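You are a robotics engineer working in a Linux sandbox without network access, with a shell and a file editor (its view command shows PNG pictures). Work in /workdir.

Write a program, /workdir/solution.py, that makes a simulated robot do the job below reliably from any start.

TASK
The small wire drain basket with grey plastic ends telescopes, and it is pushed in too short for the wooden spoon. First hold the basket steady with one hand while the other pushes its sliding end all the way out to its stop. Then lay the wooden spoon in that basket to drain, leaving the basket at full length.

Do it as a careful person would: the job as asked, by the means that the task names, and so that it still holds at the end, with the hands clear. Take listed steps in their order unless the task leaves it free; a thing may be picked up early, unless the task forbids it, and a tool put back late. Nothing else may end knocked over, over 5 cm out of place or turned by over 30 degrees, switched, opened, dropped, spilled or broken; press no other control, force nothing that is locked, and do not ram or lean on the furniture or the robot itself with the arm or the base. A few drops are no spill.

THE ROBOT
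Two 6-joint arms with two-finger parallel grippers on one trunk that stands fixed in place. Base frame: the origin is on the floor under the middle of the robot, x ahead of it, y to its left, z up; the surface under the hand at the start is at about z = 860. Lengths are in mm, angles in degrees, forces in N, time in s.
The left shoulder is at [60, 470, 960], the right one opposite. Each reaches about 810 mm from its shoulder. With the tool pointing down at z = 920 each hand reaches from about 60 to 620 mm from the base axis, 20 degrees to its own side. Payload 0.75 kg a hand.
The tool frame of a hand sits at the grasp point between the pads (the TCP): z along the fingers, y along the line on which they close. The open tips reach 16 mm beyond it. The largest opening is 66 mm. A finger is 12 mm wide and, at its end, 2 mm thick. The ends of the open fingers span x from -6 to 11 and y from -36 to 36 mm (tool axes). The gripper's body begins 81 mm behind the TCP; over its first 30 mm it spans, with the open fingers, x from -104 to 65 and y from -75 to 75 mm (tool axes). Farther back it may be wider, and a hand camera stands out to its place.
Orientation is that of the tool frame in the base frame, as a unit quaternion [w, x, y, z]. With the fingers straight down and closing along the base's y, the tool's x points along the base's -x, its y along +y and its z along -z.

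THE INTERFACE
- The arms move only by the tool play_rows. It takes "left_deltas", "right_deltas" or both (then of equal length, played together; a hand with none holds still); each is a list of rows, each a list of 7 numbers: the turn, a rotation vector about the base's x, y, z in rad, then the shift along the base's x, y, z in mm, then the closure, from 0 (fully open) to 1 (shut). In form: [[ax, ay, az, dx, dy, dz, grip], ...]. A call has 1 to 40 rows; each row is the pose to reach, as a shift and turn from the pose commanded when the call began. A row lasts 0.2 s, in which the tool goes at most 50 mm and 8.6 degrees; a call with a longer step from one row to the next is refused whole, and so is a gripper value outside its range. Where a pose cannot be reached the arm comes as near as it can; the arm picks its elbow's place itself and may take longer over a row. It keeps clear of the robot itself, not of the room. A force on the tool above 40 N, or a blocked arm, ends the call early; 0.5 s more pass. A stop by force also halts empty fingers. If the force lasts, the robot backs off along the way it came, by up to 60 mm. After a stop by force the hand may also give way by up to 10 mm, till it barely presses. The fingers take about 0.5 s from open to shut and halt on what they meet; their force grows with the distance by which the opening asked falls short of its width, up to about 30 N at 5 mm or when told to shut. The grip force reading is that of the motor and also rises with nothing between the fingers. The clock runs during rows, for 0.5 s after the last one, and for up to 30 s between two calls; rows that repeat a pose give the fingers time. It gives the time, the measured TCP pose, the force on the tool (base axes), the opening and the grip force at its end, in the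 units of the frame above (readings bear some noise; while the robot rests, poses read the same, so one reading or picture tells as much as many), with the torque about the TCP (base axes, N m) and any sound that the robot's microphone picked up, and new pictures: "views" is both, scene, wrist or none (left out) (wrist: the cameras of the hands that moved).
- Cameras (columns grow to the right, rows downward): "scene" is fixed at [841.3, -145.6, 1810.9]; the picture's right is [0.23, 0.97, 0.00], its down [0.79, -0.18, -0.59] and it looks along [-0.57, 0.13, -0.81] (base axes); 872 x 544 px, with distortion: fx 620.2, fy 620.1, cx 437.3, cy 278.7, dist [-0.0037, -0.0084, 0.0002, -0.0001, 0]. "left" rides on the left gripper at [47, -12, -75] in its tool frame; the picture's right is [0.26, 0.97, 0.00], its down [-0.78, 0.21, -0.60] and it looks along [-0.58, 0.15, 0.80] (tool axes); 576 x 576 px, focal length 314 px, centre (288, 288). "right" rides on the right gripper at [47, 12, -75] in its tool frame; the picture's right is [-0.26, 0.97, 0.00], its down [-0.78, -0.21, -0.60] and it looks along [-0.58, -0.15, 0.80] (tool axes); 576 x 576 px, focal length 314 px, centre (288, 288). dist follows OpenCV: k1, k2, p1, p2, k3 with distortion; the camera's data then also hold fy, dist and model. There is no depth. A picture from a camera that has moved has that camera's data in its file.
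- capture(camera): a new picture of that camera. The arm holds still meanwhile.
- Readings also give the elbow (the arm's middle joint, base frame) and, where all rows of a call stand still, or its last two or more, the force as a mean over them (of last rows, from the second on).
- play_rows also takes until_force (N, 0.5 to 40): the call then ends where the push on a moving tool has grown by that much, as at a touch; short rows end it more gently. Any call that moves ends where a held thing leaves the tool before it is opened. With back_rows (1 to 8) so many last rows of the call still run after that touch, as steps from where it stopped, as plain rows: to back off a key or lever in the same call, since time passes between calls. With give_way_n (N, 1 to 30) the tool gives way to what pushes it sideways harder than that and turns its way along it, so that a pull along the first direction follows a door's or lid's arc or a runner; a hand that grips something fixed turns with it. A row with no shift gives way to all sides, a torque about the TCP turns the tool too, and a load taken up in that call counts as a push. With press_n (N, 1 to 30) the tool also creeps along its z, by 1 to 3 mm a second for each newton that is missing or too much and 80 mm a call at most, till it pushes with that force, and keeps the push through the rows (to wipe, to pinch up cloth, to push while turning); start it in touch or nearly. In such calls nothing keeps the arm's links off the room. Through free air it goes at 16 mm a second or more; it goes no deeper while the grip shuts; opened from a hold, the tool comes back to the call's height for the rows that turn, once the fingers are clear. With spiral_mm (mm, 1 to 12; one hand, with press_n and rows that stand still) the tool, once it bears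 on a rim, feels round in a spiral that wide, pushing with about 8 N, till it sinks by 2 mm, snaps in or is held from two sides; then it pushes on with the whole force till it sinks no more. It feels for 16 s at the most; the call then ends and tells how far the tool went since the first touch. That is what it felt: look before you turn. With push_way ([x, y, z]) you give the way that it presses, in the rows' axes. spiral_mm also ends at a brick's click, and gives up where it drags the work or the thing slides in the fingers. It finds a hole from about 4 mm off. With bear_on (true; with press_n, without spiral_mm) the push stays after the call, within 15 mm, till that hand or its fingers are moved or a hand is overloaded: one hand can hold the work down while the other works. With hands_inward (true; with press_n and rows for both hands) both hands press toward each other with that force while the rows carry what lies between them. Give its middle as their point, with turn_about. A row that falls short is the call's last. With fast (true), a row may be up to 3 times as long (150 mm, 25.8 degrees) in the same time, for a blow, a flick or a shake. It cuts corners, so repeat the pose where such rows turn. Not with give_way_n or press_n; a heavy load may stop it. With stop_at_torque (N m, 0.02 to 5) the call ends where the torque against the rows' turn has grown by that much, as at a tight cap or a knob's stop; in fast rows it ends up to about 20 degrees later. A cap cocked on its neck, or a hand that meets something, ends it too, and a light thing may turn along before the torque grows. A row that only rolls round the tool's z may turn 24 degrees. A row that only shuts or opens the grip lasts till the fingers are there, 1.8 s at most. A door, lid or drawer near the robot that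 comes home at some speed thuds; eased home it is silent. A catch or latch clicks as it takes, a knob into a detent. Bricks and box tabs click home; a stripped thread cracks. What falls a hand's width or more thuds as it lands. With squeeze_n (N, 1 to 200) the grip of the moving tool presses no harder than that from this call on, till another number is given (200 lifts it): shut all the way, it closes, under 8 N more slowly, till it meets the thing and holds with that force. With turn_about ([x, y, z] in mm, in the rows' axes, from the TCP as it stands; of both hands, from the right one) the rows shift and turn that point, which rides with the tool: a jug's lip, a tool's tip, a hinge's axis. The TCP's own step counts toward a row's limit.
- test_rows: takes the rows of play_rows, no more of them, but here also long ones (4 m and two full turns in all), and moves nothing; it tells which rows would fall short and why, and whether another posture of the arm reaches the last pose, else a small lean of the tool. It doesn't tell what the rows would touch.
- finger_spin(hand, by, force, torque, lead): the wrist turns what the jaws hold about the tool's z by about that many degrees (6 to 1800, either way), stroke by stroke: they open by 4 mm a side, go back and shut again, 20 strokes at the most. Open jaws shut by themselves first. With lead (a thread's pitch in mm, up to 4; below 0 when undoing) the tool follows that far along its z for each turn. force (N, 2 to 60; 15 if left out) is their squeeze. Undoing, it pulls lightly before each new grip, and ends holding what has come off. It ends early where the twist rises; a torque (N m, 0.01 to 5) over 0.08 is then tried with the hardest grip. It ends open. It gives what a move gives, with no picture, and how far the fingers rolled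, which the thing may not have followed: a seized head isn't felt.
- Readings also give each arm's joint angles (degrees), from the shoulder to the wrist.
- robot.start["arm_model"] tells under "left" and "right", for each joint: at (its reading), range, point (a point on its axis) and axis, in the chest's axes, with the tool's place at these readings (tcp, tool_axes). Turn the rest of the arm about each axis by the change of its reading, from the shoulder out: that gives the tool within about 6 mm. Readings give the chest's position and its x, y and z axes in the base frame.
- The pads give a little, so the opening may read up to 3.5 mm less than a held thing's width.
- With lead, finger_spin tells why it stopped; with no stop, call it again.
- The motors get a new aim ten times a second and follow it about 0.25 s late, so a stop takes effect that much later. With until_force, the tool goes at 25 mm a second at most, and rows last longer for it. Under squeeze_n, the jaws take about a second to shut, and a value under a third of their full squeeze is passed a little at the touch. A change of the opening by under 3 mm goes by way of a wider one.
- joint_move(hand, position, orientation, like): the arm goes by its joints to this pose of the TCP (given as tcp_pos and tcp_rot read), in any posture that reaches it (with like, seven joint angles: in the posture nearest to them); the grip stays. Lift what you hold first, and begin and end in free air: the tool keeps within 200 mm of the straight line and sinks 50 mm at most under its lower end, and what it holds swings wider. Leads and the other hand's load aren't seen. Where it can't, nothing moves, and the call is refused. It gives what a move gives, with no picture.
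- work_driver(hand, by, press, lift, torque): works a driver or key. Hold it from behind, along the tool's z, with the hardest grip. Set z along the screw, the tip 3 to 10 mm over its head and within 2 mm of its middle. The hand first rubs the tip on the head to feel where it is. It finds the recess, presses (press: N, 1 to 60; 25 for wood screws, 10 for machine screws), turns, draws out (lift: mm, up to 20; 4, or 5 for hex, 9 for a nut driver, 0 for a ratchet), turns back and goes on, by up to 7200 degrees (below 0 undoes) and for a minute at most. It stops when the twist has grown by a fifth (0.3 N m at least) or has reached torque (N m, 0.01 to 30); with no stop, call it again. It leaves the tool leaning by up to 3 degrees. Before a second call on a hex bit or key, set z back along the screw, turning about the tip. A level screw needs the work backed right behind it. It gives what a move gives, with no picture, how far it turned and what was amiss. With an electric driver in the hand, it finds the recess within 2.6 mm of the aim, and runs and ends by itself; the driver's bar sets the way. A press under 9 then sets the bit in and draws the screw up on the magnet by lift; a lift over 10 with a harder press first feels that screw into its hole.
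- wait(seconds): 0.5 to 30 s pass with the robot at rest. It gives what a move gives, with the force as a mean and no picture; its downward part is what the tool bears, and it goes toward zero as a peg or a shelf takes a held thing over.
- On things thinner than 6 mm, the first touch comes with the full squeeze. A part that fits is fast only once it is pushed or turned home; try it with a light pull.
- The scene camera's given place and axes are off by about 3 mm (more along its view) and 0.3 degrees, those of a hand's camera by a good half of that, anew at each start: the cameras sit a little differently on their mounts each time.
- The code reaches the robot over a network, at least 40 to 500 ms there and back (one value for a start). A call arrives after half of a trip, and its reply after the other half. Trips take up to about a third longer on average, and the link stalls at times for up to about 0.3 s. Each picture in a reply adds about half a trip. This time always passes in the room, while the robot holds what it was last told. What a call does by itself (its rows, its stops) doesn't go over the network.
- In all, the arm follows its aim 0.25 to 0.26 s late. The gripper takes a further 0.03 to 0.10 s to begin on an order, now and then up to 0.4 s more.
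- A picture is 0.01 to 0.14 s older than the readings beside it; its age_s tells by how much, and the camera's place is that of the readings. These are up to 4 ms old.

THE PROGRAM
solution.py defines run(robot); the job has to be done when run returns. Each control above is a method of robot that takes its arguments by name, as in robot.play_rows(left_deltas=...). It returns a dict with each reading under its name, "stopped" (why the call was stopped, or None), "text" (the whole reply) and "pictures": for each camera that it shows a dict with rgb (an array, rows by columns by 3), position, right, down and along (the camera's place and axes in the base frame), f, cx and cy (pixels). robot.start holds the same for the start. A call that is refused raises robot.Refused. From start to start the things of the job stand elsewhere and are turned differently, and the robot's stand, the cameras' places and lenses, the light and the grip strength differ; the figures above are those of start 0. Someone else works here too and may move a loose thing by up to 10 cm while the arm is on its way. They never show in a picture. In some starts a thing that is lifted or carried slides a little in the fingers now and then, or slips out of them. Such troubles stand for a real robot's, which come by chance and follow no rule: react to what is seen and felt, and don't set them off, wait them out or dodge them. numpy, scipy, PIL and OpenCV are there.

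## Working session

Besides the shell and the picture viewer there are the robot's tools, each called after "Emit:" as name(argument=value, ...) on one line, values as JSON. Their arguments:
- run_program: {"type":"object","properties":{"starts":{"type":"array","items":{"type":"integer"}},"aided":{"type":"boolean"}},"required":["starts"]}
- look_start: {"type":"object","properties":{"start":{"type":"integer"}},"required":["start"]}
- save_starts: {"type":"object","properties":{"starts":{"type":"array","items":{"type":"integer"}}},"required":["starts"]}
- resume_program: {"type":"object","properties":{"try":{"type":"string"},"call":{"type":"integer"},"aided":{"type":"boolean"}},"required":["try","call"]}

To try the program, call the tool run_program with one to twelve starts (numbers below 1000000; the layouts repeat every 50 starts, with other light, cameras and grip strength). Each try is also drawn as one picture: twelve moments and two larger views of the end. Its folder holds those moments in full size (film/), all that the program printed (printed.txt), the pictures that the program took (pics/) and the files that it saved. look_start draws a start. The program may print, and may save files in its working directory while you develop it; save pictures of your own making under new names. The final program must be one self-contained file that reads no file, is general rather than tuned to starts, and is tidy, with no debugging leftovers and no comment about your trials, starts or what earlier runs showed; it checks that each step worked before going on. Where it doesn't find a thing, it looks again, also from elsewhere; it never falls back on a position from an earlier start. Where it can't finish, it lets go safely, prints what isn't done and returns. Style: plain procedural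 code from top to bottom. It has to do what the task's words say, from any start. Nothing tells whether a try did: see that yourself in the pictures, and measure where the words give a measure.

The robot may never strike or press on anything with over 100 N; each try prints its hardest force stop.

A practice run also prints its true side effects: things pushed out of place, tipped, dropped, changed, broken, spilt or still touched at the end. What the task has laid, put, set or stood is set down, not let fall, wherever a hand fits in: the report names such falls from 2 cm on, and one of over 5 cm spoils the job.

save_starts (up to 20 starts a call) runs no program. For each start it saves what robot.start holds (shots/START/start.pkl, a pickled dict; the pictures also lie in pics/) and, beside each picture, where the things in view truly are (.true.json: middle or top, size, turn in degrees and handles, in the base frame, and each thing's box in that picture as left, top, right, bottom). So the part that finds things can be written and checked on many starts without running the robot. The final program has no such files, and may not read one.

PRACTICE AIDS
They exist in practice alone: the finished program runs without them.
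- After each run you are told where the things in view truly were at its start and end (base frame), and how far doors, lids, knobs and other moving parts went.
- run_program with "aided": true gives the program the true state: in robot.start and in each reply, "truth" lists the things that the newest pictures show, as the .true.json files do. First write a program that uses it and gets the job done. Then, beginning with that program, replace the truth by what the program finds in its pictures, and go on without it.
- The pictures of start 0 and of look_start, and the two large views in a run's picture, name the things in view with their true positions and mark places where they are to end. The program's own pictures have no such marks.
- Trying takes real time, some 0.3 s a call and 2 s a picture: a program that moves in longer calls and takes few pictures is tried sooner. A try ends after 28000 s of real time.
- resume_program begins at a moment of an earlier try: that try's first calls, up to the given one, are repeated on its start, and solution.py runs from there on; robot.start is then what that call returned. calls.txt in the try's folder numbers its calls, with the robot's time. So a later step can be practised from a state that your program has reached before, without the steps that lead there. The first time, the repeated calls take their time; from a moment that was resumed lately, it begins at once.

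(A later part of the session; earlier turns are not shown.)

```bash
cd /workdir && cat src/b_see.py src/e_plan2.py; cat dev/hooks.py; cat dev/mk.sh
```

```text
# ---------------------------------------------------------------- pictures

def finger_corners(width, side):
    """Corners of one finger's hull in the tool frame."""
    rings = ((TIP, -6, 8, 3), (-25, -18, 20, 17), (-55, -27, 28, 27), (-80, -20, 20, 28))
    return np.array([[x, side * (width / 2 + y), z] for z, x0, x1, thick in rings for x in (x0, x1) for y in (0, thick)])


def make_view(picture, tool=None, width=OPEN_WIDTH):
    """An undistorted picture as maps of plastic and of wood, with its camera and a mask of usable pixels.

    Colour ratios hardly depend on shading: against the counter the plastic is bluer and the
    wood far redder. For a hand camera, tool is that hand's pose and width its opening.
    """
    rgb = np.asarray(picture["rgb"], np.float32)
    lens = np.array([picture["f"], picture.get("fy", picture["f"]), picture["cx"] - 0.5, picture["cy"] - 0.5])
    if picture.get("dist") is not None:
        matrix = np.array([[lens[0], 0, lens[2]], [0, lens[1], lens[3]], [0, 0, 1]])
        rgb = cv2.undistort(rgb, matrix, np.asarray(picture["dist"], float))
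    if tool is not None:
        rgb = cv2.resize(rgb, None, fx=0.5, fy=0.5, interpolation=cv2.INTER_AREA)
        lens = np.r_[lens[:2] / 2, lens[2:] / 2 - 0.25]
    rgb = cv2.GaussianBlur(rgb, (0, 0), 0.6)
    axes = Rotation.from_matrix(np.array([picture["right"], picture["down"], picture["along"]]).T).as_matrix()
    view = {"camera": pose(picture["position"], axes), "lens": lens, "tool": tool}
    hidden = np.zeros(rgb.shape[:2], np.uint8)
    if tool is not None:
        for side in (-1, 1):
            outline = project(view, apply(tool, finger_corners(width, side)))
            cv2.fillConvexPoly(hidden, cv2.convexHull(outline.astype(np.int32)), 1)
        hidden = cv2.dilate(hidden, np.ones((7, 7), np.uint8))
    light = rgb.max(2)
    usable = (hidden == 0) & (light > 20)
    log = np.log(rgb + 8)
    counter = usable & (rgb[..., 1] >= np.percentile(rgb[..., 1][usable], 50))
    blue, red = (ratio - np.median(ratio[counter]) for ratio in (log[..., 2] - log[..., 0], log[..., 0] - log[..., 1]))
    view["usable"], view["light"], view["blue"] = usable.astype(np.float32), log[..., 1].copy(), blue
    view["plastic"] = np.stack([np.clip(blue, -0.1, 0.3), usable & (red < 0.25)]).astype(np.float32)
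    view["wood"] = np.stack([0.6 * np.clip(np.minimum(red, -0.65 * blue) - 0.08, 0, 0.25), usable]).astype(np.float32)
    return view


def project(view, points):
    local = (points - view["camera"][:3, 3]) @ view["camera"][:3, :3]
    return local[..., :2] / np.maximum(local[..., 2:], 3.0) * view["lens"][:2] + view["lens"][2:]


def sample(view, image, points):
    pixels = project(view, points).astype(np.float32)
    return cv2.remap(image, pixels[..., 0], pixels[..., 1], cv2.INTER_LINEAR)


def cropped(view, points):
    """The part of a view around some points, or None where they are out of sight."""
    size = view["wood"].shape[:0:-1]
    pixels = project(view, points)
    low, high = np.clip(pixels.min(0) - 25, 0, size).astype(int), np.clip(pixels.max(0) + 25, 0, size).astype(int)
    if (high - low).min() < 40:
        return None
    part = {name: view[name][:, low[1]:high[1], low[0]:high[0]] for name in ("plastic", "wood")}
    return {**view, **part, "lens": view["lens"] - np.r_[0, 0, low]}


def band_pass(image, usable, blur):
    def smooth(sigma):
        return cv2.GaussianBlur(image * usable, (0, 0), sigma) / (cv2.GaussianBlur(usable, (0, 0), sigma) + 1e-3)
    return smooth(blur) - smooth(4 * blur + 3)


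# ---------------------------------------------------------------- the two things

def basket_shape(slide):
    """The basket as convex pieces with their shades, and the bars that mark it from above.

    A bar is u, z, its extent along u and v, and the axis of a plan across which it is a ridge.
    Trust is how firmly a fit holds to the hand's readings of height and tilt, and contrast how
    strongly the thing must stand out for a full match.
    """
    rows = []

    def add(shade, u0, u1, v0, v1, z0, z1, pieces=1):
        cuts = np.linspace(v0, v1, pieces + 1)
        rows.extend((shade, u0, u1, a, b, z0, z1) for a, b in zip(cuts, cuts[1:]))

    for wall, edge in ((FIXED_WALL, FIXED_EDGE), (SLIDING_WALL + slide, SLIDING_EDGE + slide)):
        back = wall + 4.6 * np.sign(edge - wall)
        add(1, wall, edge, -HALF_WIDTH, HALF_WIDTH, RIM - 1, RIM, 4)
        add(1, wall, back, -91.4, 91.4, 66, RIM - 1, 4)
        add(1, wall, back, -78.5, 78.5, 0, 15.3, 4)
        for bar in (np.arange(8) - 3.5) * 18.8:
            add(1, wall, back, bar - 3.3, bar + 3.3, 15.3, 66)
        for side in (-1, 1):
            add(1, wall, back, side * 79.7, side * 91.4, 9, 66)
    collars = (SLIDING_COLLAR + slide, FIXED_COLLAR)
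    for collar in collars:
        add(1.9, collar - 7.6, collar + 7.6, -77.7, 77.7, 0, 12.4, 4)
        for side in (-1, 1):
            add(1.9, collar - 7.6, collar + 7.6, side * 80.8, side * 89.7, 16.1, 75.2)
    rods = [(k % 2, (k - 4) * 17.5, 7.2) for k in range(9)]
    rods += [(k % 2, side * 86, 70 - 15 * k) for k in range(4) for side in (-1, 1)]
    spans = ((FIXED_WALL, collars[0] - 7.6, (0,)), (collars[0] + 7.6, collars[1] - 7.6, (0, 1)),
             (collars[1] + 7.6, SLIDING_WALL + slide, (1,)))
    for start, end, halves in spans:
        for half, v, z in rods:
            if half in halves:
                add(-0.4, start, end, v - 3, v + 3, z - 3, z + 3)
    rows = np.array(rows)
    bars = [((FIXED_WALL + FIXED_EDGE) / 2, RIM, 28, 164, 1), ((SLIDING_WALL + SLIDING_EDGE) / 2 + slide, RIM, 28, 164, 1),
            *((collar, FLOOR, 20, 164, 1) for collar in collars)]
    return {"stuff": "plastic", "shades": rows[:, 0], "pieces": rows[:, CORNERS + [1, 3, 5]], "bars": bars,
            "trust": 0.02, "contrast": 0.06}


def spoon_shape(_slide=0.0):
    """The spoon in the same terms. Its u runs from the bowl to the handle's end."""
    # u, half width, underside, top
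    sections = ((-132.4, 3.6, 13.7, 16.8), (-126, 18, 9.3, 17.6), (-110, 26.9, 5.3, 20.4), (-90, 30.9, 0, 20.9),
                (-72, 26.7, 0, 17.2), (-55, 18.2, 1.2, 14.4), (-40, 9.4, 1.1, 12.6), (-25, 6.7, 3.4, 12.5),
                (50, 8, 0.4, 11.9), (122, 11.3, 0, 10.6), (132.9, 8.7, 1, 9.2))
    rings = np.array([[[u, side * half * share, z] for side in (-1, 1)
                       for share, z in ((0.4, low), (1, 0.3 * low + 0.7 * top), (0.8, top))] for u, half, low, top in sections])
    pieces = np.concatenate([rings[:-1], rings[1:]], axis=1)
    bars = [(-88, 14, 60, 52, 0), (-88, 14, 60, 52, 0), (-10, 10, 52, 20, 0), (40, 10, 52, 20, 0), (90, 10, 52, 20, 0)]
    return {"stuff": "wood", "shades": np.ones(len(pieces)), "pieces": pieces, "bars": bars, "trust": 1.0, "contrast": 0.13}


# ---------------------------------------------------------------- finding things in a view

def level_frame(place):
    """The frame of a thing on the counter. A place is x, y, yaw, slide, rise, tilt x, tilt y.

    The last three take up the difference between a hand's true pose and its reading.
    """
    return pose([place[0], place[1], TABLE + place[4]], turn("z", place[2]))


def hand_tilt(place):
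    return Rotation.from_rotvec([place[5], place[6], 0.0], degrees=True).as_matrix()


def target(place, local):
    """The reading at which a hand has a given pose in the frame of a thing that it has seen."""
    tool = level_frame(place) @ local
    return pose(tool[:3, 3], hand_tilt(place) @ tool[:3, :3])


def seen_frame(view, place):
    """The frame of a thing as it appears to a camera that is taken to be where it is read."""
    if view["tool"] is None:
        return level_frame(place)
    pivot, tilt = view["tool"][:3, 3], hand_tilt(place)
    return pose(pivot - tilt @ pivot, tilt) @ level_frame(place)


def draw(view, shape, place):
    """A picture of a thing's shades, painted from the far pieces to the near ones."""
    frame, pieces = seen_frame(view, place), shape["pieces"]
    eye = apply(np.linalg.inv(frame), view["camera"][None, :3, 3])[0]
    gap = np.abs(np.clip(eye, pieces.min(1), pieces.max(1)) - eye)
    order = np.lexsort((-gap[:, 1] - gap[:, 2], -np.round(gap[:, 0], 1)))
    corners = apply(frame, pieces)
    pixels = project(view, corners)
    size = view["wood"].shape[:0:-1]
    ahead = ((corners - view["camera"][:3, 3]) @ view["camera"][:3, 2]).min(1) > 3
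    shown = ahead & (pixels.max(1) > 0).all(1) & (pixels.min(1) < size).all(1)
    fine = np.round((pixels * 3 + 1) * 16).astype(np.int32)
    image = np.full((size[1] * 3, size[0] * 3), 50, np.uint8)
    for i in order[shown[order]]:
        cv2.fillConvexPoly(image, cv2.convexHull(fine[i]), int(50 + 100 * shape["shades"][i]), cv2.LINE_8, 4)
    return (cv2.resize(image, size, interpolation=cv2.INTER_AREA).astype(np.float32) - 50) / 100


def fit(view, shape_of, place, blurs, free_slide=False):
    """Adjust a place until the drawn thing matches the picture. Gives the place and the match, up to 1."""
    place = np.array(place, float)
    shape = shape_of(place[3])
    points = apply(level_frame(place), shape["pieces"].reshape(-1, 3))
    part = cropped(view, points) if view["tool"] is None else view
    if part is None:
        return place, 0.0
    picture, usable = part[shape["stuff"]]
    free = [0, 1, 2] + [3] * free_slide + [4, 5, 6] * (view["tool"] is not None)
    stiffness = np.array([0, 0, 0, 0, 1 / 12, 1 / 5, 1 / 5])[free] ** 2
    pixel = np.linalg.norm(points.mean(0) - view["camera"][:3, 3]) / view["lens"][0]
    match = 0.0
    for blur in blurs:
        wanted = band_pass(picture, usable, blur)
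        steps = max(0.5 * blur, 0.8) * pixel * np.array([1, 1, 0.5, 1, 1.5, 0.35, 0.35])
        for _ in range(8):
            shape = shape_of(place[3])
            drawn = band_pass(draw(part, shape, place), usable, blur)
            near = usable * (cv2.GaussianBlur(np.abs(drawn), (0, 0), 2 * blur) > 0.02)
            if near.sum() < 500:
                return place, 0.0
            match = (near * wanted * drawn).sum() / np.sqrt((near * wanted ** 2).sum() * (near * drawn ** 2).sum() + 1e-9)
            gain = max((near * wanted * drawn).sum() / (near * drawn ** 2).sum(), 0.06)
            match *= min(gain / shape["contrast"], 1)
            residual = wanted - gain * drawn
            weight = (near / (1 + (residual / 0.03) ** 2)).ravel()
            slopes = []
            for k in free:
                ends = [place + sign * steps[k] * np.eye(7)[k] for sign in (1, -1)]
                pair = [draw(part, shape_of(end[3]) if k == 3 else shape, end) for end in ends]
                slopes.append(gain * band_pass(pair[0] - pair[1], usable, blur).ravel() / 2)
            slopes = np.array(slopes)
            normal = (slopes * weight) @ slopes.T
            prior = shape["trust"] * np.trace(normal) / len(free) * stiffness / steps[0] ** 2
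            normal += np.diag(prior * steps[free] ** 2 + 0.002 * np.trace(normal) / len(free) + 1e-9)
            change = np.linalg.solve(normal, slopes @ (weight * residual.ravel()) - prior * steps[free] * place[free])
            change *= min(1.4, 4 / max(np.abs(change).max(), 1e-6))
            place[free] += change * steps[free]
            place[3] = np.clip(place[3], -5, TRAVEL + 8)
            if np.abs(change).max() < 0.2:
                break
    return place, float(match)


def guesses(view, shape_of, around, radius, turns, count):
    """Places near a given one where a thing's bars show best in plans of the view."""
    shape, cell = shape_of(around[3]), 4.0
    ticks = np.arange(-radius - 340, radius + 340, cell)
    along, across = np.meshgrid(ticks, ticks)
    picture = np.clip(view[shape["stuff"]].prod(0), -0.03, 0.22)
    found = []
    for yaw in around[2] + turns:
        frame = seen_frame(view, np.r_[around[:2], yaw, around[3:]])
        plans = {z: sample(view, picture, apply(frame, np.stack([along, across, np.full_like(along, z)], -1)))
                 for z in {bar[1] for bar in shape["bars"]}}
        score = np.zeros(along.shape)
        for u, z, length, width, axis in shape["bars"]:
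            size = (int(length / cell), int(width / cell))
            bar = cv2.blur(plans[z], size)
            ridge = bar - (np.roll(bar, size[1 - axis], axis) + np.roll(bar, -size[1 - axis], axis)) / 2
            score += np.roll(np.sqrt(np.clip(ridge, 0, 0.12)), -round(u / cell), 1)
        score[np.hypot(along, across) > radius] = 0
        for _ in range(3):
            i = np.unravel_index(score.argmax(), score.shape)
            shift = turn("z", yaw) @ [along[i], across[i], 0]
            found.append((score[i], np.r_[around[:2] + shift[:2], wrap(yaw), around[3:]]))
            score[np.hypot(along - along[i], across - across[i]) < 40] = 0
    places = []
    for _, place in sorted(found, key=lambda item: -item[0]):
        if all(np.hypot(*(place - other)[:2]) > 35 or abs(wrap(place[2] - other[2])) > 15 for other in places):
            places.append(place)
    return places[:count]


def best_fit(view, shape_of, places, free_slide=False):
    """The best of the fits from several places, and its match."""
    coarse, fine = ((5, 2.5), (2.5, 1)) if view["tool"] is None else ((10, 5), (2.5, 1))
    rough = sorted((fit(view, shape_of, place, coarse, free_slide) for place in places), key=lambda found: -found[1])
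    starts = [places[0], *(place for place, _ in rough[:3])]
    return max((fit(view, shape_of, place, fine, free_slide) for place in starts), key=lambda found: found[1])


def end_for_end(place):
    """The place of a basket with the same outline and its two ends exchanged."""
    reach = FIXED_WALL + SLIDING_WALL + place[3]
    x, y, _ = level_frame(place)[:3, 3] + reach * level_frame(place)[:3, 0]
    return np.r_[x, y, wrap(place[2] + 180), place[3:]]


def search_basket(view, slides, last):
    """Find the basket anywhere on the counter, trying some slides. Gives its place and the match."""
    places = [place for slide in slides
              for place in guesses(view, basket_shape, np.array([450, 50, 0, slide, 0, 0, 0]), 450, np.arange(0, 180, 5.0), 4)]
    place, _ = best_fit(view, basket_shape, places, True)
    ways = [way for way in (place, end_for_end(place)) if last is None or abs(wrap(way[2] - last[2])) <= 90]
    return best_fit(view, basket_shape, ways, True)


def things_beyond(view, basket):
    """Points, in the basket's frame, at which a view from above shows something other than counter round its sliding end.

    Things have a dark line along their foot, and most are yellower than the counter.
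    """
    frame = seen_frame(view, basket)
    outline = project(view, apply(frame, basket_shape(basket[3])["pieces"].reshape(-1, 3)))
    usable = cv2.fillConvexPoly(view["usable"].copy(), cv2.convexHull(outline.astype(np.int32)), 0)
    u, v = np.meshgrid(np.arange(0, 380, 2.0), np.arange(-250, 250, 2.0))
    cells = np.stack([u, v, np.zeros_like(u)], -1)
    usable, light, blue = (sample(view, image, apply(frame, cells))
                           for image in (cv2.erode(usable, np.ones((5, 5))), view["light"], view["blue"]))
    usable = usable > 0.99
    beside = usable & (u < SLIDING_EDGE + basket[3] + 70) & (np.abs(v) < 150)
    if beside.sum() < 300:
        return np.zeros((0, 3))
    dark = cv2.morphologyEx(light * usable, cv2.MORPH_BLACKHAT, cv2.getStructuringElement(cv2.MORPH_ELLIPSE, (11, 11))) > 0.17
    yellow = cv2.GaussianBlur(blue, (0, 0), 1.5) < np.median(blue[beside]) - 0.13
    _, labels, sizes, _ = cv2.connectedComponentsWithStats((usable & (dark | yellow)).astype(np.uint8))
    return cells[::2, ::2][((labels > 0) & (sizes[labels, cv2.CC_STAT_AREA] > 60))[::2, ::2]]


def search_spoon(view):
    """Find the spoon anywhere on the counter. Gives its place and the match."""
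    around = np.array([400, 0, 0, 0, 0, 0, 0.0])
    return best_fit(view, spoon_shape, guesses(view, spoon_shape, around, 450, np.arange(0, 360, 6.0), 4))


# ---------------------------------------------------------------- planning the spoon's way

def spoon_points():
    return spoon_shape()["pieces"].reshape(-1, 3)


def spoon_grips():
    """Grips across the handle with the fingertips level with its underside, in the spoon's frame, and their costs."""
    u, tilt, side, spin = np.array(list(itertools.product((-20, -5, 10, 25), np.arange(-36, 37, 6), (-12, 0, 12), (0, 180)))).T
    axes = turn("y", tilt) @ turn("x", side) @ turn("z", spin) @ DOWN
    tips = np.stack([u, np.zeros(len(u)), 7 * np.abs(np.sin(np.radians(tilt))) + np.abs(side) / 3], -1)
    grips = pose(tips - TIP * axes[..., 2], axes)
    return grips, ((u + 20) / 28) ** 2 + (tilt / 30) ** 2 + (side / 12) ** 2 + view_cost(grips)


def gripper_gap(basket, tools, width):
    """The clearance between the basket and grippers at some poses, leaving out the fingers' ends."""
    fingers = finger_points(width)
    points = np.r_[body_points()[body_points()[:, 2] > -120], fingers[fingers[:, 2] < -10][::3]]
    return basket_gap(apply(np.linalg.inv(level_frame(basket)) @ tools, points), basket[3])


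def reach_costs(rig, hand, frames):
    """For each of some frames of the spoon and each grip, the cost of reaching it and of standing over it."""
    tools = frames[:, None] @ spoon_grips()[0]
    arm = rig["arm"][hand]
    return np.maximum(strain(arm, tools), strain(arm, shifted(tools, [0, 0, HOVER]))) + shunned(rig, hand, tools)


def basket_beds(rig, hand, basket):
    """For each grip, the best pose of the spoon on the basket's floor, in the basket's frame, and its cost."""
    middle = (FIXED_WALL + SLIDING_WALL + TRAVEL) / 2
    u, v, yaw, roll, way = np.array(list(itertools.product(
        np.arange(-24, 25, 12), np.arange(-24, 25, 12), np.arange(-18, 19, 6), np.arange(-16, 17, 8), (0, 180)))).T
    beds = pose(np.stack([middle + u, v, np.full(len(u), FLOOR)], -1), turn("z", way + yaw) @ turn("x", roll))
    points = apply(beds, spoon_points())
    fits = (shortfall(np.abs(points[..., 0] - middle).max(1), 135, 168)
            + shortfall(np.abs(points[..., 1]).max(1), 36, 68) + (roll / 16) ** 2)
    beds, fits = beds[fits < 100], fits[fits < 100]
    choices = []
    for grip in spoon_grips()[0]:
        tools = level_frame(basket) @ beds @ grip
        costs = fits + strain(rig["arm"][hand], shifted(tools, [0, 0, CARRY - FLOOR]))
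        some = np.argsort(costs)[:80]
        costs = costs[some] + 2 * shortfall(gripper_gap(basket, tools[some], RELEASE_WIDTH), 24, 4)
        choices.append((beds[some[costs.argmin()]], costs.min()))
    return [np.array(column) for column in zip(*choices)]


def counter_spots(spoon, basket):
    """Frames on the free strip of counter before the basket where the spoon could change hands, and their costs."""
    x, y, yaw = np.array(list(itertools.product((0, 25, 50, 75), np.arange(-240, 241, 30), np.arange(-45, 46, 15)))).T
    spots = pose(np.stack([spoon[0] + x, y, np.full(len(x), TABLE)], -1), turn("z", spoon[2] + yaw))
    points = apply(spots, spoon_points())
    front = apply(level_frame(spoon), spoon_points())[:, 0].min()
    costs = (2 * shortfall(outside_basket(basket, points), 80, 25) + shortfall(points[..., 0].min(1), front + 20, front - 15)
             + shortfall(points[..., 0].max(1), 400, 480) + ((y - spoon[1]) / 250) ** 2)
    return spots[costs < 100], costs[costs < 100]


def plan_laying(rig, spoon, basket):
    """Choose a hand, its grip on the spoon and where it lays it. None where the arms can't do it.

    The bed is in the basket's frame. While the basket is short, or where no one hand reaches
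    both things well, the plan has a spot on the counter instead, from which the spoon can be taken on.
    """
    grips, grip_costs = spoon_grips()
    frame, long_basket = level_frame(spoon), extended(basket)
    spots, spot_costs = counter_spots(spoon, long_basket)
    clearance = 2 * shortfall(gripper_gap(basket, frame @ grips, PICK_WIDTH), 24, 4)
    picks = {hand: grip_costs + clearance + reach_costs(rig, hand, frame[None])[0] + first_look_cost(rig, hand, frame @ grips)
             for hand in HANDS}
    beds = {hand: basket_beds(rig, hand, long_basket) for hand in HANDS}
    plans = []
    if basket[3] >= FULL:
        for hand in HANDS:
            turned = level_frame(basket)[:3, :3] @ beds[hand][0][:, :3, 0].T
            costs = picks[hand] + beds[hand][1] + 0.25 * (1 - frame[:3, 0] @ turned)
            k = costs.argmin()
            plans.append({"cost": costs[k], "hand": hand, "grip": grips[k], "bed": beds[hand][0][k]})
    if len(spots):
        there = {hand: reach_costs(rig, hand, spots) for hand in HANDS}
        onward = np.min([(there[hand] + grip_costs + beds[hand][1]).min(1) for hand in HANDS], axis=0)
        for hand in HANDS:
            costs = RELAY_COST + picks[hand] + there[hand] + (spot_costs + onward)[:, None]
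            i, k = np.unravel_index(costs.argmin(), costs.shape)
            plans.append({"cost": costs[i, k], "hand": hand, "grip": grips[k], "spot": spots[i]})
    return cheapest(plans)




# ======== development hooks
import pickle as _pk, time as _tm
np.set_printoptions(suppress=True, linewidth=200)
_F = open('debug.txt', 'w')
_print = print
def print(*a, **k): _print(*a, file=_F, flush=True, **k)
_spy = None
def _f(a):
    if isinstance(a, (np.ndarray, list)): return '[' + ' '.join(f'{x:.1f}' for x in a) + ']'
    return f'{a:.2f}' if isinstance(a, float) else str(a)
def note(*a):
    t = _spy.truth; x = ''
    if 'drain basket' in t and 'drain basket sliding end' in t and 'wooden spoon' in t:
        b, p = t['drain basket'], t['wooden spoon']
        x = f" | B{b['centre'][0]:.0f},{b['centre'][1]:.0f},{b['yaw']:.0f},{t['drain basket sliding end']['now']:.0f} S{p['centre'][0]:.0f},{p['centre'][1]:.0f},{p['centre'][2]:.0f},{p['yaw']:.0f},{p['tilt']}"
    print(*map(_f, a), x if x != _spy.lastx else ''); _spy.lastx = x
    if a[0] in ('locate', '  again', 'find_basket', 'find_spoon'): _spy.notes.append((len(_spy.log) - 1, a))
class _Spy:
    lastx = ''; notes = []
    def __init__(s, r): s.r = r; s.start = r.start; s.Refused = r.Refused; s.n = 0; s.log = []; s.truth = {}; s.last = r.start; s.note(r.start)
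    def note(s, o):
        for t in o.get('truth', []): s.truth[t['name'] + ('_top' if 'top' in t else '')] = t
    def __getattr__(s, k):
        f = getattr(s.r, k)
        def g(**kw):
            s.n += 1
            try: o = f(**kw)
            except s.Refused as e:
                print(f'  [{s.n}] {k} REFUSED', e); raise
            s.note(o)
            if 'left_tcp_pos' in o:
                s.last = o
                for h in ('left', 'right'):
                    if h + '_deltas' in kw or kw.get('hand') == h:
                        d = kw.get(h + '_deltas')
                        print(f"  [{s.n}] t={o['time']} {h[0]} n={len(d) if d else k} d={np.round(d[-1][3:6]).astype(int) if d else ''} pos={o[h+'_tcp_pos']} F={np.round(o[h+'_force']).astype(int)} w={o[h+'_grip_width']}", {a: b for a, b in kw.items() if not a.endswith('deltas')} or '', o['stopped'] or '')
                extra = [l for l in o['text'].split('\n') if not l.startswith(('time', 'left_', 'right_', 'chest')) and 'joints allow' not in l and 'stops so far' not in l]
                if extra: print('      TEXT', ' / '.join(extra)[:300])
            for c, p in o.get('pictures', {}).items():
                s.log.append((s.n, c, {a: b for a, b in p.items()}, {a: b for a, b in s.last.items() if a.startswith(('left_', 'right_', 'time'))}, dict(s.truth)))
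            return o
        return g
_run = run
def run(robot):
    global _spy
    spy = _spy = _Spy(robot)
    try: _run(spy)
    finally:
        for e in spy.log: e[2]['rgb'] = cv2.imencode('.png', e[2]['rgb'])[1] if not _SLIM else None
        _pk.dump(spy.log, open('log.pkl', 'wb')); _pk.dump(spy.notes, open('notes.pkl', 'wb'))
_SLIM = False
cd /workdir; cat src/[a-z]_*.py > dev/lib.py; echo 'def note(*a): pass' >> dev/lib.py; cat dev/lib.py dev/hooks.py > solution.py
```

```bash
cd /workdir && ls runs/021_start74 runs/021_start74/pics; grep -n "" runs/021_start74/debug.txt | sed -n 1,140p | cut -c1-260
```

```text
runs/021_start74:
calls.txt
debug.txt
film
film.png
log.pkl
notes.pkl
pics
printed.txt
solution.py

runs/021_start74/pics:
000_left.json
000_left.png
000_right.json
000_right.png
000_scene.json
000_scene.png
006_scene.json
006_scene.png
007_scene.json
007_scene.png
011_left.json
011_left.png
018_right.json
018_right.png
022_right.json
022_right.png
025_right.json
025_right.png
038_left.json
038_left.png
042_left.json
042_left.png
069_scene.json
069_scene.png
070_scene.json
070_scene.png
075_right.json
075_right.png
078_right.json
078_right.png
086_scene.json
086_scene.png
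087_scene.json
087_scene.png
092_right.json
092_right.png
095_right.json
095_right.png
098_right.json
098_right.png
126_scene.json
126_scene.png
127_scene.json
127_scene.png
131_left.json
131_left.png
135_left.json
135_left.png
138_left.json
138_left.png
154_left.json
154_left.png
157_left.json
157_left.png
170_scene.json
170_scene.png
171_scene.json
171_scene.png
1:  [1] t=3.5 l n=14 d=[  2 273   5] pos=[301.1, 470.4, 1134.0] F=[12 -1  9] w=66.3  
2:  [2] t=4.5 l n=1 d=[-1 -1 -4] pos=[299.4, 469.9, 1130.6] F=[10  1 10] w=66.3  
3:  [3] t=5.7 r n=2 d=[ -2  -1 -24] pos=[301.4, -471.5, 1133.3] F=[10  0  8] w=65.8  
4:  [4] t=6.7 r n=1 d=[-1  2 -3] pos=[299.9, -469.3, 1129.4] F=[11 -2  8] w=65.8  
5:find_basket [385.8 234.3 -28.3 1.0 0.0 0.0 0.0] 0.89  | B378,224,-28,-0 S274,-185,869,-74,0
6:find_spoon [286.9 -167.6 -75.1 0.0 0.0 0.0 0.0] 0.93 
7:  [7] t=17.7 l n=30 d=[ 249 -295   -2] pos=[545.6, 175.5, 1124.6] F=[-20  12 -14] w=66.3  
8:  [8] t=18.6 l n=1 d=[2 1 0] pos=[546.9, 173.6, 1125.8] F=[-21  12 -14] w=66.3  
9:  [10] t=25.6 l n=29 d=[-250  295    1] pos=[301.9, 471.0, 1128.7] F=[12 -1  7] w=66.3  
10:  [11] t=26.5 l n=1 d=[-1 -1  4] pos=[299.6, 470.7, 1130.1] F=[8 2 0] w=66.3  
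11:locate h basket_shape [384.5 230.0 -27.4 1.0 -11.1 -0.6 3.1] 0.96 
12:room -30.40 
13:room then 6.99 
14:extend right 10.97 0 [-36.0 12.0 0.0] 
15:  [12] t=38.7 r n=40 d=[-94 554 -77] pos=[203.3, 82.4, 1048.2] F=[ -2 -12   0] w=65.8  
16:  [13] t=39.6 r n=1 d=[ 3 -1 -2] pos=[203.4, 82.8, 1046.9] F=[ -2 -14  -3] w=65.8  
17:locate h basket_shape [363.4 231.8 -25.5 1.0 1.2 0.5 -2.7] 0.93 
18:  again [363.4 231.8 -25.5 1.0 0.9 0.5 -2.8] 0.93 
19:  [15] t=49.4 r n=3 d=[ 10  57 -44] pos=[214.2, 136.6, 1000.5] F=[ -4 -13   0] w=65.8  
20:  [16] t=50.3 r n=1 d=[-3  1  0] pos=[213.9, 139.0, 1001.8] F=[  0 -15   1] w=65.8  
21:locate h basket_shape [366.5 233.7 -25.3 1.0 -2.8 0.7 -2.8] 0.94 
22:  [18] t=52.7 r n=2 d=[ 19  39 -30] pos=[230.9, 177.8, 969.3] F=[ -3 -15   2] w=65.8  
23:  [19] t=53.9 r n=2 d=[-2 -2 28] pos=[231.2, 178.7, 972.3] F=[ 0  0 -8] w=65.8  
24:locate h basket_shape [368.9 233.0 -25.4 1.0 -1.6 0.5 -3.1] 0.92 
25:  [21] t=57.9 r n=10 d=[ 25  53 -65] pos=[251.4, 231.5, 941.0] F=[ -6 -23   4] w=65.7  
26:  [22] t=58.8 r n=1 d=[  1  -1 -11] pos=[251.6, 232.4, 940.5] F=[ -6 -20  10] w=65.6  
27:  [23] t=59.8 r n=1 d=[ 2 -2 -8] pos=[252.0, 232.5, 940.7] F=[-4  1 14] w=65.4  
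28:  [24] t=60.7 r n=1 d=[ 1 -1 -7] pos=[252.4, 232.4, 940.4] F=[-4  0 15] w=65.2  
29:  [25] t=62.1 r n=2 d=[0 0 0] pos=[258.1, 231.0, 938.9] F=[ 0 -2 14] w=37.4 {'squeeze_n': 25} 
30:held 37.40  | B379,223,-29,-0 S274,-185,869,-74,0
31:  [26] t=64.8 r n=10 d=[-39  14   5] pos=[235.2, 239.4, 938.6] F=[  3 -17  10] w=37.3  
32:  [27] t=66.4 r n=4 d=[-13   4   0] pos=[224.2, 242.9, 938.6] F=[  2 -19  10] w=37.4  
33:  [28] t=71.5 l n=22 d=[ 118 -258 -106] pos=[413.3, 213.5, 1032.2] F=[1 0 7] w=66.3  
34:  [29] t=72.7 l n=2 d=[-2  1 15] pos=[412.0, 212.2, 1031.2] F=[ 2 -3 -6] w=66.3  
35:locate h basket_shape [341.1 240.8 -28.0 1.0 -9.0 0.1 1.0] 0.92  | B342,236,-29,-0 S274,-185,869,-74,0
36:  [31] t=76.2 l n=3 d=[ 18 -20 -70] pos=[429.6, 193.5, 977.6] F=[-1  1  5] w=66.3  
37:  [32] t=77.3 l n=2 d=[ 0  2 12] pos=[429.2, 193.1, 975.4] F=[ 7 -7 -2] w=66.3  
38:locate h basket_shape [341.2 240.3 -27.9 1.0 -8.3 0.2 0.6] 0.90 
39:  [34] t=80.0 l n=2 d=[0 0 0] pos=[429.6, 193.4, 974.5] F=[10 -9  0] w=0.0  
40:  [35] t=82.9 l n=11 d=[ 40 -21 -71] pos=[462.5, 176.7, 910.5] F=[-12   8   1] w=0.0  
41:  [36] t=83.9 l n=1 d=[ 2 -2  1] pos=[465.8, 173.2, 912.2] F=[-12   8   0] w=0.0  
42:  [37] t=86.6 l n=10 d=[ 51 -25   0] pos=[515.3, 145.8, 909.5] F=[-20  14   0] w=0.0  
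43:  [38] t=89.6 l n=11 d=[ 55 -26   4] pos=[570.5, 118.1, 910.3] F=[-25  15  -2] w=0.0  
44:  [39] t=90.9 l n=3 d=[ 6 -2  2] pos=[575.5, 116.4, 911.4] F=[-25  16  -3] w=0.0  
45:  push -4.30 5.21 -0.05  | B341,236,-29,101 S274,-185,869,-74,0
46:  [40] t=92.3 l n=3 d=[ 5 -3  1] pos=[581.0, 114.3, 912.9] F=[-26  16  -2] w=0.0  
47:  push 1.55 5.84 -0.05  | B341,236,-29,107 S274,-185,869,-74,0
48:  [41] t=93.6 l n=3 d=[ 5 -3 -1] pos=[585.0, 112.6, 909.8] F=[-32  20  -2] w=0.0  
49:  push 4.99 3.44 0.84  | B342,236,-29,110 S274,-185,869,-74,0
50:  [42] t=95.0 l n=3 d=[ 5 -4  2] pos=[589.5, 109.8, 910.5] F=[-25  16   1] w=0.0  
51:  push 5.34 0.35 5.78  | B347,233,-30,110 S274,-185,869,-74,0
52:  [43] t=96.7 l n=5 d=[-20   7  29] pos=[578.5, 116.6, 924.1] F=[ 22 -16   0] w=0.0  
53:  backed 5.86 
54:  [44] t=99.0 l n=8 d=[-44  24  66] pos=[537.9, 138.4, 995.4] F=[ 18 -12   0] w=0.0  
55:  [45] t=101.0 l n=2 d=[0 0 0] pos=[537.8, 138.7, 995.6] F=[-2  1  0] w=66.1  
56:  [46] t=106.2 l n=22 d=[-239  331  113] pos=[300.2, 469.1, 1130.0] F=[ 9 -1  4] w=66.1  
57:  [47] t=107.3 l n=2 d=[ 4  1 -1] pos=[299.0, 470.4, 1130.3] F=[-10   2 -10] w=66.1  
58:  [48] t=108.7 r n=2 d=[0 0 0] pos=[211.0, 246.3, 940.3] F=[  0 -12  10] w=65.8  
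59:  [49] t=111.5 r n=10 d=[-33 -86  74] pos=[176.5, 159.5, 969.0] F=[ 1 19 -3] w=65.9  
60:  [50] t=113.0 r n=4 d=[-13 -38  22] pos=[162.0, 124.9, 994.3] F=[ 2 17 -4] w=65.9  
61:  [51] t=121.8 r n=40 d=[ 135 -594  114] pos=[301.3, -472.0, 1129.6] F=[9 0 4] w=65.9  
62:  [52] t=122.8 r n=1 d=[0 0 0] pos=[300.8, -472.3, 1129.5] F=[10  1  4] w=65.9  
63:  [53] t=123.9 r n=2 d=[ 3  3 -1] pos=[299.0, -470.3, 1130.0] F=[-5 -2 -9] w=65.9  
64:find_basket [331.7 217.6 -21.9 109.5 0.0 0.0 0.0] 0.88  | B323,206,-22,110 S274,-185,869,-74,0
65:find_spoon [287.0 -167.1 -75.0 0.0 0.0 0.0 0.0] 0.93 
66:move right 3.20 False [-20.0 0.0 16.0] [0.0 0.0 -1.0] [337.0 -60.0 860.0] 
67:  [56] t=132.5 r n=2 d=[0 0 0] pos=[299.5, -469.8, 1131.2] F=[-4  0 -6] w=49.8 {'squeeze_n': 200} 
68:  [57] t=136.7 r n=17 d=[ -19  323 -145] pos=[279.4, -146.1, 989.8] F=[2 0 6] w=49.8  
69:  [58] t=137.8 r n=1 d=[ 5 -2  1] pos=[282.7, -148.3, 985.9] F=[ -9 -10  -4] w=49.8  
70:locate h spoon_shape [280.3 -178.1 -71.5 0.0 0.1 0.6 0.0] 0.95 
71:  [60] t=140.7 r n=3 d=[-10 -11 -28] pos=[274.7, -159.1, 949.6] F=[ 8 13  1] w=49.8  
72:  [61] t=141.6 r n=1 d=[-1  0  1] pos=[274.4, -159.6, 950.9] F=[ 8 11 -1] w=49.8  
73:locate h spoon_shape [315.5 -231.9 -71.2 0.0 0.3 1.0 -0.1] 0.92  | B323,206,-22,110 S308,-240,869,-74,0
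74:  again [315.1 -231.5 -71.2 0.0 0.1 0.8 -0.4] 0.92 
75:  [63] t=148.9 r n=2 d=[0 0 0] pos=[273.9, -160.0, 951.4] F=[ 5  8 -1] w=40.4  
76:released False 
77:  [64] t=150.5 r n=4 d=[ 0 -1 47] pos=[273.5, -160.6, 993.6] F=[ 1  1 -8] w=40.4  
78:  [65] t=152.2 r n=2 d=[0 0 0] pos=[273.6, -160.6, 996.2] F=[-1 -1 -8] w=65.8  
79:  [66] t=156.2 r n=16 d=[  22 -312  123] pos=[300.4, -469.4, 1129.8] F=[11  1  6] w=65.8  
80:  [67] t=157.4 r n=2 d=[ 4  0 -1] pos=[299.1, -470.8, 1129.9] F=[ -8   1 -10] w=65.8  
81:find_basket [331.7 217.5 -21.9 109.5 0.0 0.0 0.0] 0.88 
82:find_spoon [320.1 -221.3 -74.4 0.0 0.0 0.0 0.0] 0.93 
83:move right 3.82 False [-20.0 0.0 16.0] [0.0 0.0 -1.0] [320.1 -90.0 860.0] 
84:  [70] t=165.8 r n=2 d=[0 0 0] pos=[298.1, -470.8, 1130.9] F=[-8  0 -8] w=50.1 {'squeeze_n': 200} 
85:  [71] t=170.6 r n=20 d=[  16  271 -145] pos=[315.5, -201.4, 988.9] F=[1 0 6] w=50.1  
86:  [72] t=171.6 r n=1 d=[-1 -3 -1] pos=[315.5, -201.9, 986.7] F=[0 1 4] w=50.1  
87:locate h spoon_shape [312.5 -231.5 -71.0 0.0 0.3 -0.3 -0.2] 0.99 
88:  [74] t=174.3 r n=3 d=[ -9  -9 -27] pos=[306.4, -211.6, 950.9] F=[10 10  1] w=50.1  
89:  [75] t=175.3 r n=1 d=[ 0 -1  0] pos=[306.6, -212.7, 951.2] F=[10 11  0] w=50.1  
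90:locate h spoon_shape [311.0 -231.1 -71.0 0.0 0.4 -0.4 -0.1] 0.98 
91:  [77] t=177.8 r n=3 d=[ -3   2 -44] pos=[303.5, -211.1, 917.9] F=[1 0 6] w=50.1  
92:  [78] t=178.7 r n=1 d=[ 4 -1  1] pos=[304.5, -212.9, 914.9] F=[-9 -9 -2] w=50.1  
93:locate h spoon_shape [310.3 -232.0 -71.0 0.0 0.6 -0.3 -0.1] 0.96 
94:  [80] t=181.7 r n=3 d=[ -2  -2 -25] pos=[304.7, -214.6, 893.2] F=[1 2 5] w=50.1  
95:  [81] t=182.9 r n=2 d=[-2  3 -4] pos=[303.1, -212.4, 888.8] F=[2 1 6] w=50.1  
96:  touch [-0.7 0.7 12.2] [2.0 1.1 5.8] 
97:  [82] t=184.0 r n=2 d=[ 2 -2 -4] pos=[303.4, -212.8, 885.6] F=[1 1 7] w=50.1  
98:  touch [-0.4 0.3 9.0] [0.6 1.0 6.6] 
99:  [83] t=185.2 r n=2 d=[ 0  0 -4] pos=[303.4, -213.2, 880.7] F=[0 2 5] w=50.1  
100:  touch [-0.4 -0.1 4.1] [-0.5 1.9 5.3] 
101:  [84] t=186.4 r n=2 d=[ 0  1 -4] pos=[304.1, -213.3, 877.9] F=[2 2 6] w=50.1  
102:  touch [0.3 -0.2 1.3] [2.1 1.5 6.1] 
103:  [85] t=187.6 r n=2 d=[ 0  0 -4] pos=[304.5, -212.6, 876.1] F=[ 0 -2 15] w=48.9  
104:  touch [0.7 0.5 -0.5] [-0.2 -1.6 14.8] 
105:  [86] t=188.6 r n=1 d=[0 0 6] pos=[303.8, -213.0, 876.7] F=[-5 -6  0] w=50.4  
106:  [87] t=189.9 r n=2 d=[0 0 0] pos=[303.7, -213.2, 876.7] F=[-2 -2  2] w=16.4  
107:gripped 16.40  | B323,206,-22,110 S307,-240,869,-74,0
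108:  [88] t=192.7 r n=10 d=[22 -1 98] pos=[323.2, -213.7, 960.9] F=[ 0  2 -9] w=16.4  
109:lifted 16.40  | B323,206,-22,110 S327,-240,954,-74,1
110:  [89] t=195.9 r n=12 d=[ -7 145 -36] pos=[320.5, -68.5, 940.0] F=[1 1 5] w=16.4  
111:  [90] t=196.9 r n=1 d=[ 0 -2 -4] pos=[320.4, -69.6, 935.1] F=[2 2 6] w=16.4  
112:  [91] t=198.8 r n=6 d=[  0   0 -43] pos=[319.3, -70.8, 891.6] F=[2 2 6] w=16.4  
113:  [92] t=200.0 r n=2 d=[ 0  1 -4] pos=[318.6, -69.7, 886.5] F=[2 3 4] w=16.4  
114:  touch [-1.3 0.3 10.5] [2.1 2.6 4.0]  | B323,206,-22,110 S315,-97,879,-92,0
115:  [93] t=201.1 r n=2 d=[ 4 -2 -4] pos=[322.2, -70.7, 883.2] F=[0 0 6] w=16.4  
116:  touch [2.3 -0.7 7.2] [0.2 0.4 5.7]  | B323,206,-22,110 S319,-98,876,-93,0
117:  [94] t=202.3 r n=2 d=[-4  2 -4] pos=[319.6, -71.0, 879.0] F=[1 3 5] w=16.4  
118:  touch [-0.3 -1.0 3.0] [1.3 2.8 4.9]  | B323,206,-22,110 S317,-98,872,-92,0
119:  [95] t=203.4 r n=2 d=[ 1  4 -1] pos=[319.7, -69.9, 876.7] F=[ -7 -13   2] w=16.4  
120:  touch [-0.2 0.1 0.7] [-7.3 -12.8 2.4]  | B323,206,-22,110 S316,-97,870,-92,0
121:  [96] t=204.6 r n=2 d=[-2 -3 -7] pos=[320.2, -69.0, 876.2] F=[ 1  2 13] w=16.4  
122:  touch [0.3 1.0 0.2] [1.3 1.6 12.6]  | B323,206,-22,110 S317,-96,869,-92,0
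123:  [97] t=205.7 r n=1 d=[0 0 6] pos=[320.1, -69.0, 876.3] F=[-4 -6  2] w=16.4  
124:  [98] t=207.0 r n=2 d=[0 0 0] pos=[319.9, -69.1, 876.2] F=[1 1 5] w=40.5  
125:released True 
126:  [99] t=210.0 r n=11 d=[ -1  -2 138] pos=[319.0, -69.0, 995.1] F=[ 1  0 -7] w=39.9  
127:  [100] t=211.3 r n=2 d=[0 0 0] pos=[318.9, -69.0, 997.4] F=[ 6  9 -2] w=66.4  
128:  [101] t=216.5 r n=22 d=[ -21 -402  115] pos=[300.1, -469.3, 1127.4] F=[10  1  6] w=66.4  
129:  [102] t=217.4 r n=1 d=[ 1 -2  6] pos=[299.5, -471.6, 1130.7] F=[ 0  1 -8] w=66.4  
130:find_basket [331.7 217.6 -21.9 109.5 0.0 0.0 0.0] 0.88 
131:find_spoon [328.3 -82.3 -92.5 0.0 0.0 0.0 0.0] 0.92 
132:move left 1.11 True [-24.9 0.0 17.4] [0.3 0.0 -1.0] [97.5 0.0 11.0] 
133:  [105] t=226.5 l n=2 d=[0 0 0] pos=[300.5, 470.2, 1130.9] F=[0 0 0] w=50.0 {'squeeze_n': 200} 
134:  [106] t=232.1 l n=23 d=[  29 -493 -141] pos=[327.6, -22.2, 990.7] F=[-1  3  5] w=50.0  
135:  [107] t=233.0 l n=1 d=[7 1 2] pos=[331.7, -21.7, 988.4] F=[-14  20  -7] w=50.0  
136:locate h spoon_shape [320.2 -90.2 -92.1 0.0 -5.3 1.3 0.1] 0.97 
137:  [109] t=235.7 l n=2 d=[-11 -21 -41] pos=[323.8, -41.2, 949.7] F=[-2  4  3] w=50.0  
138:  [110] t=236.7 l n=1 d=[-3  2 -6] pos=[322.6, -41.2, 945.0] F=[ 2 -2  5] w=50.0  
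139:locate h spoon_shape [321.3 -90.4 -92.2 0.0 -4.8 1.5 -0.0] 0.95 
140:  [112] t=239.2 l n=2 d=[  1 -14 -29] pos=[322.8, -49.8, 911.5] F=[-12  19  -1] w=50.0  
```

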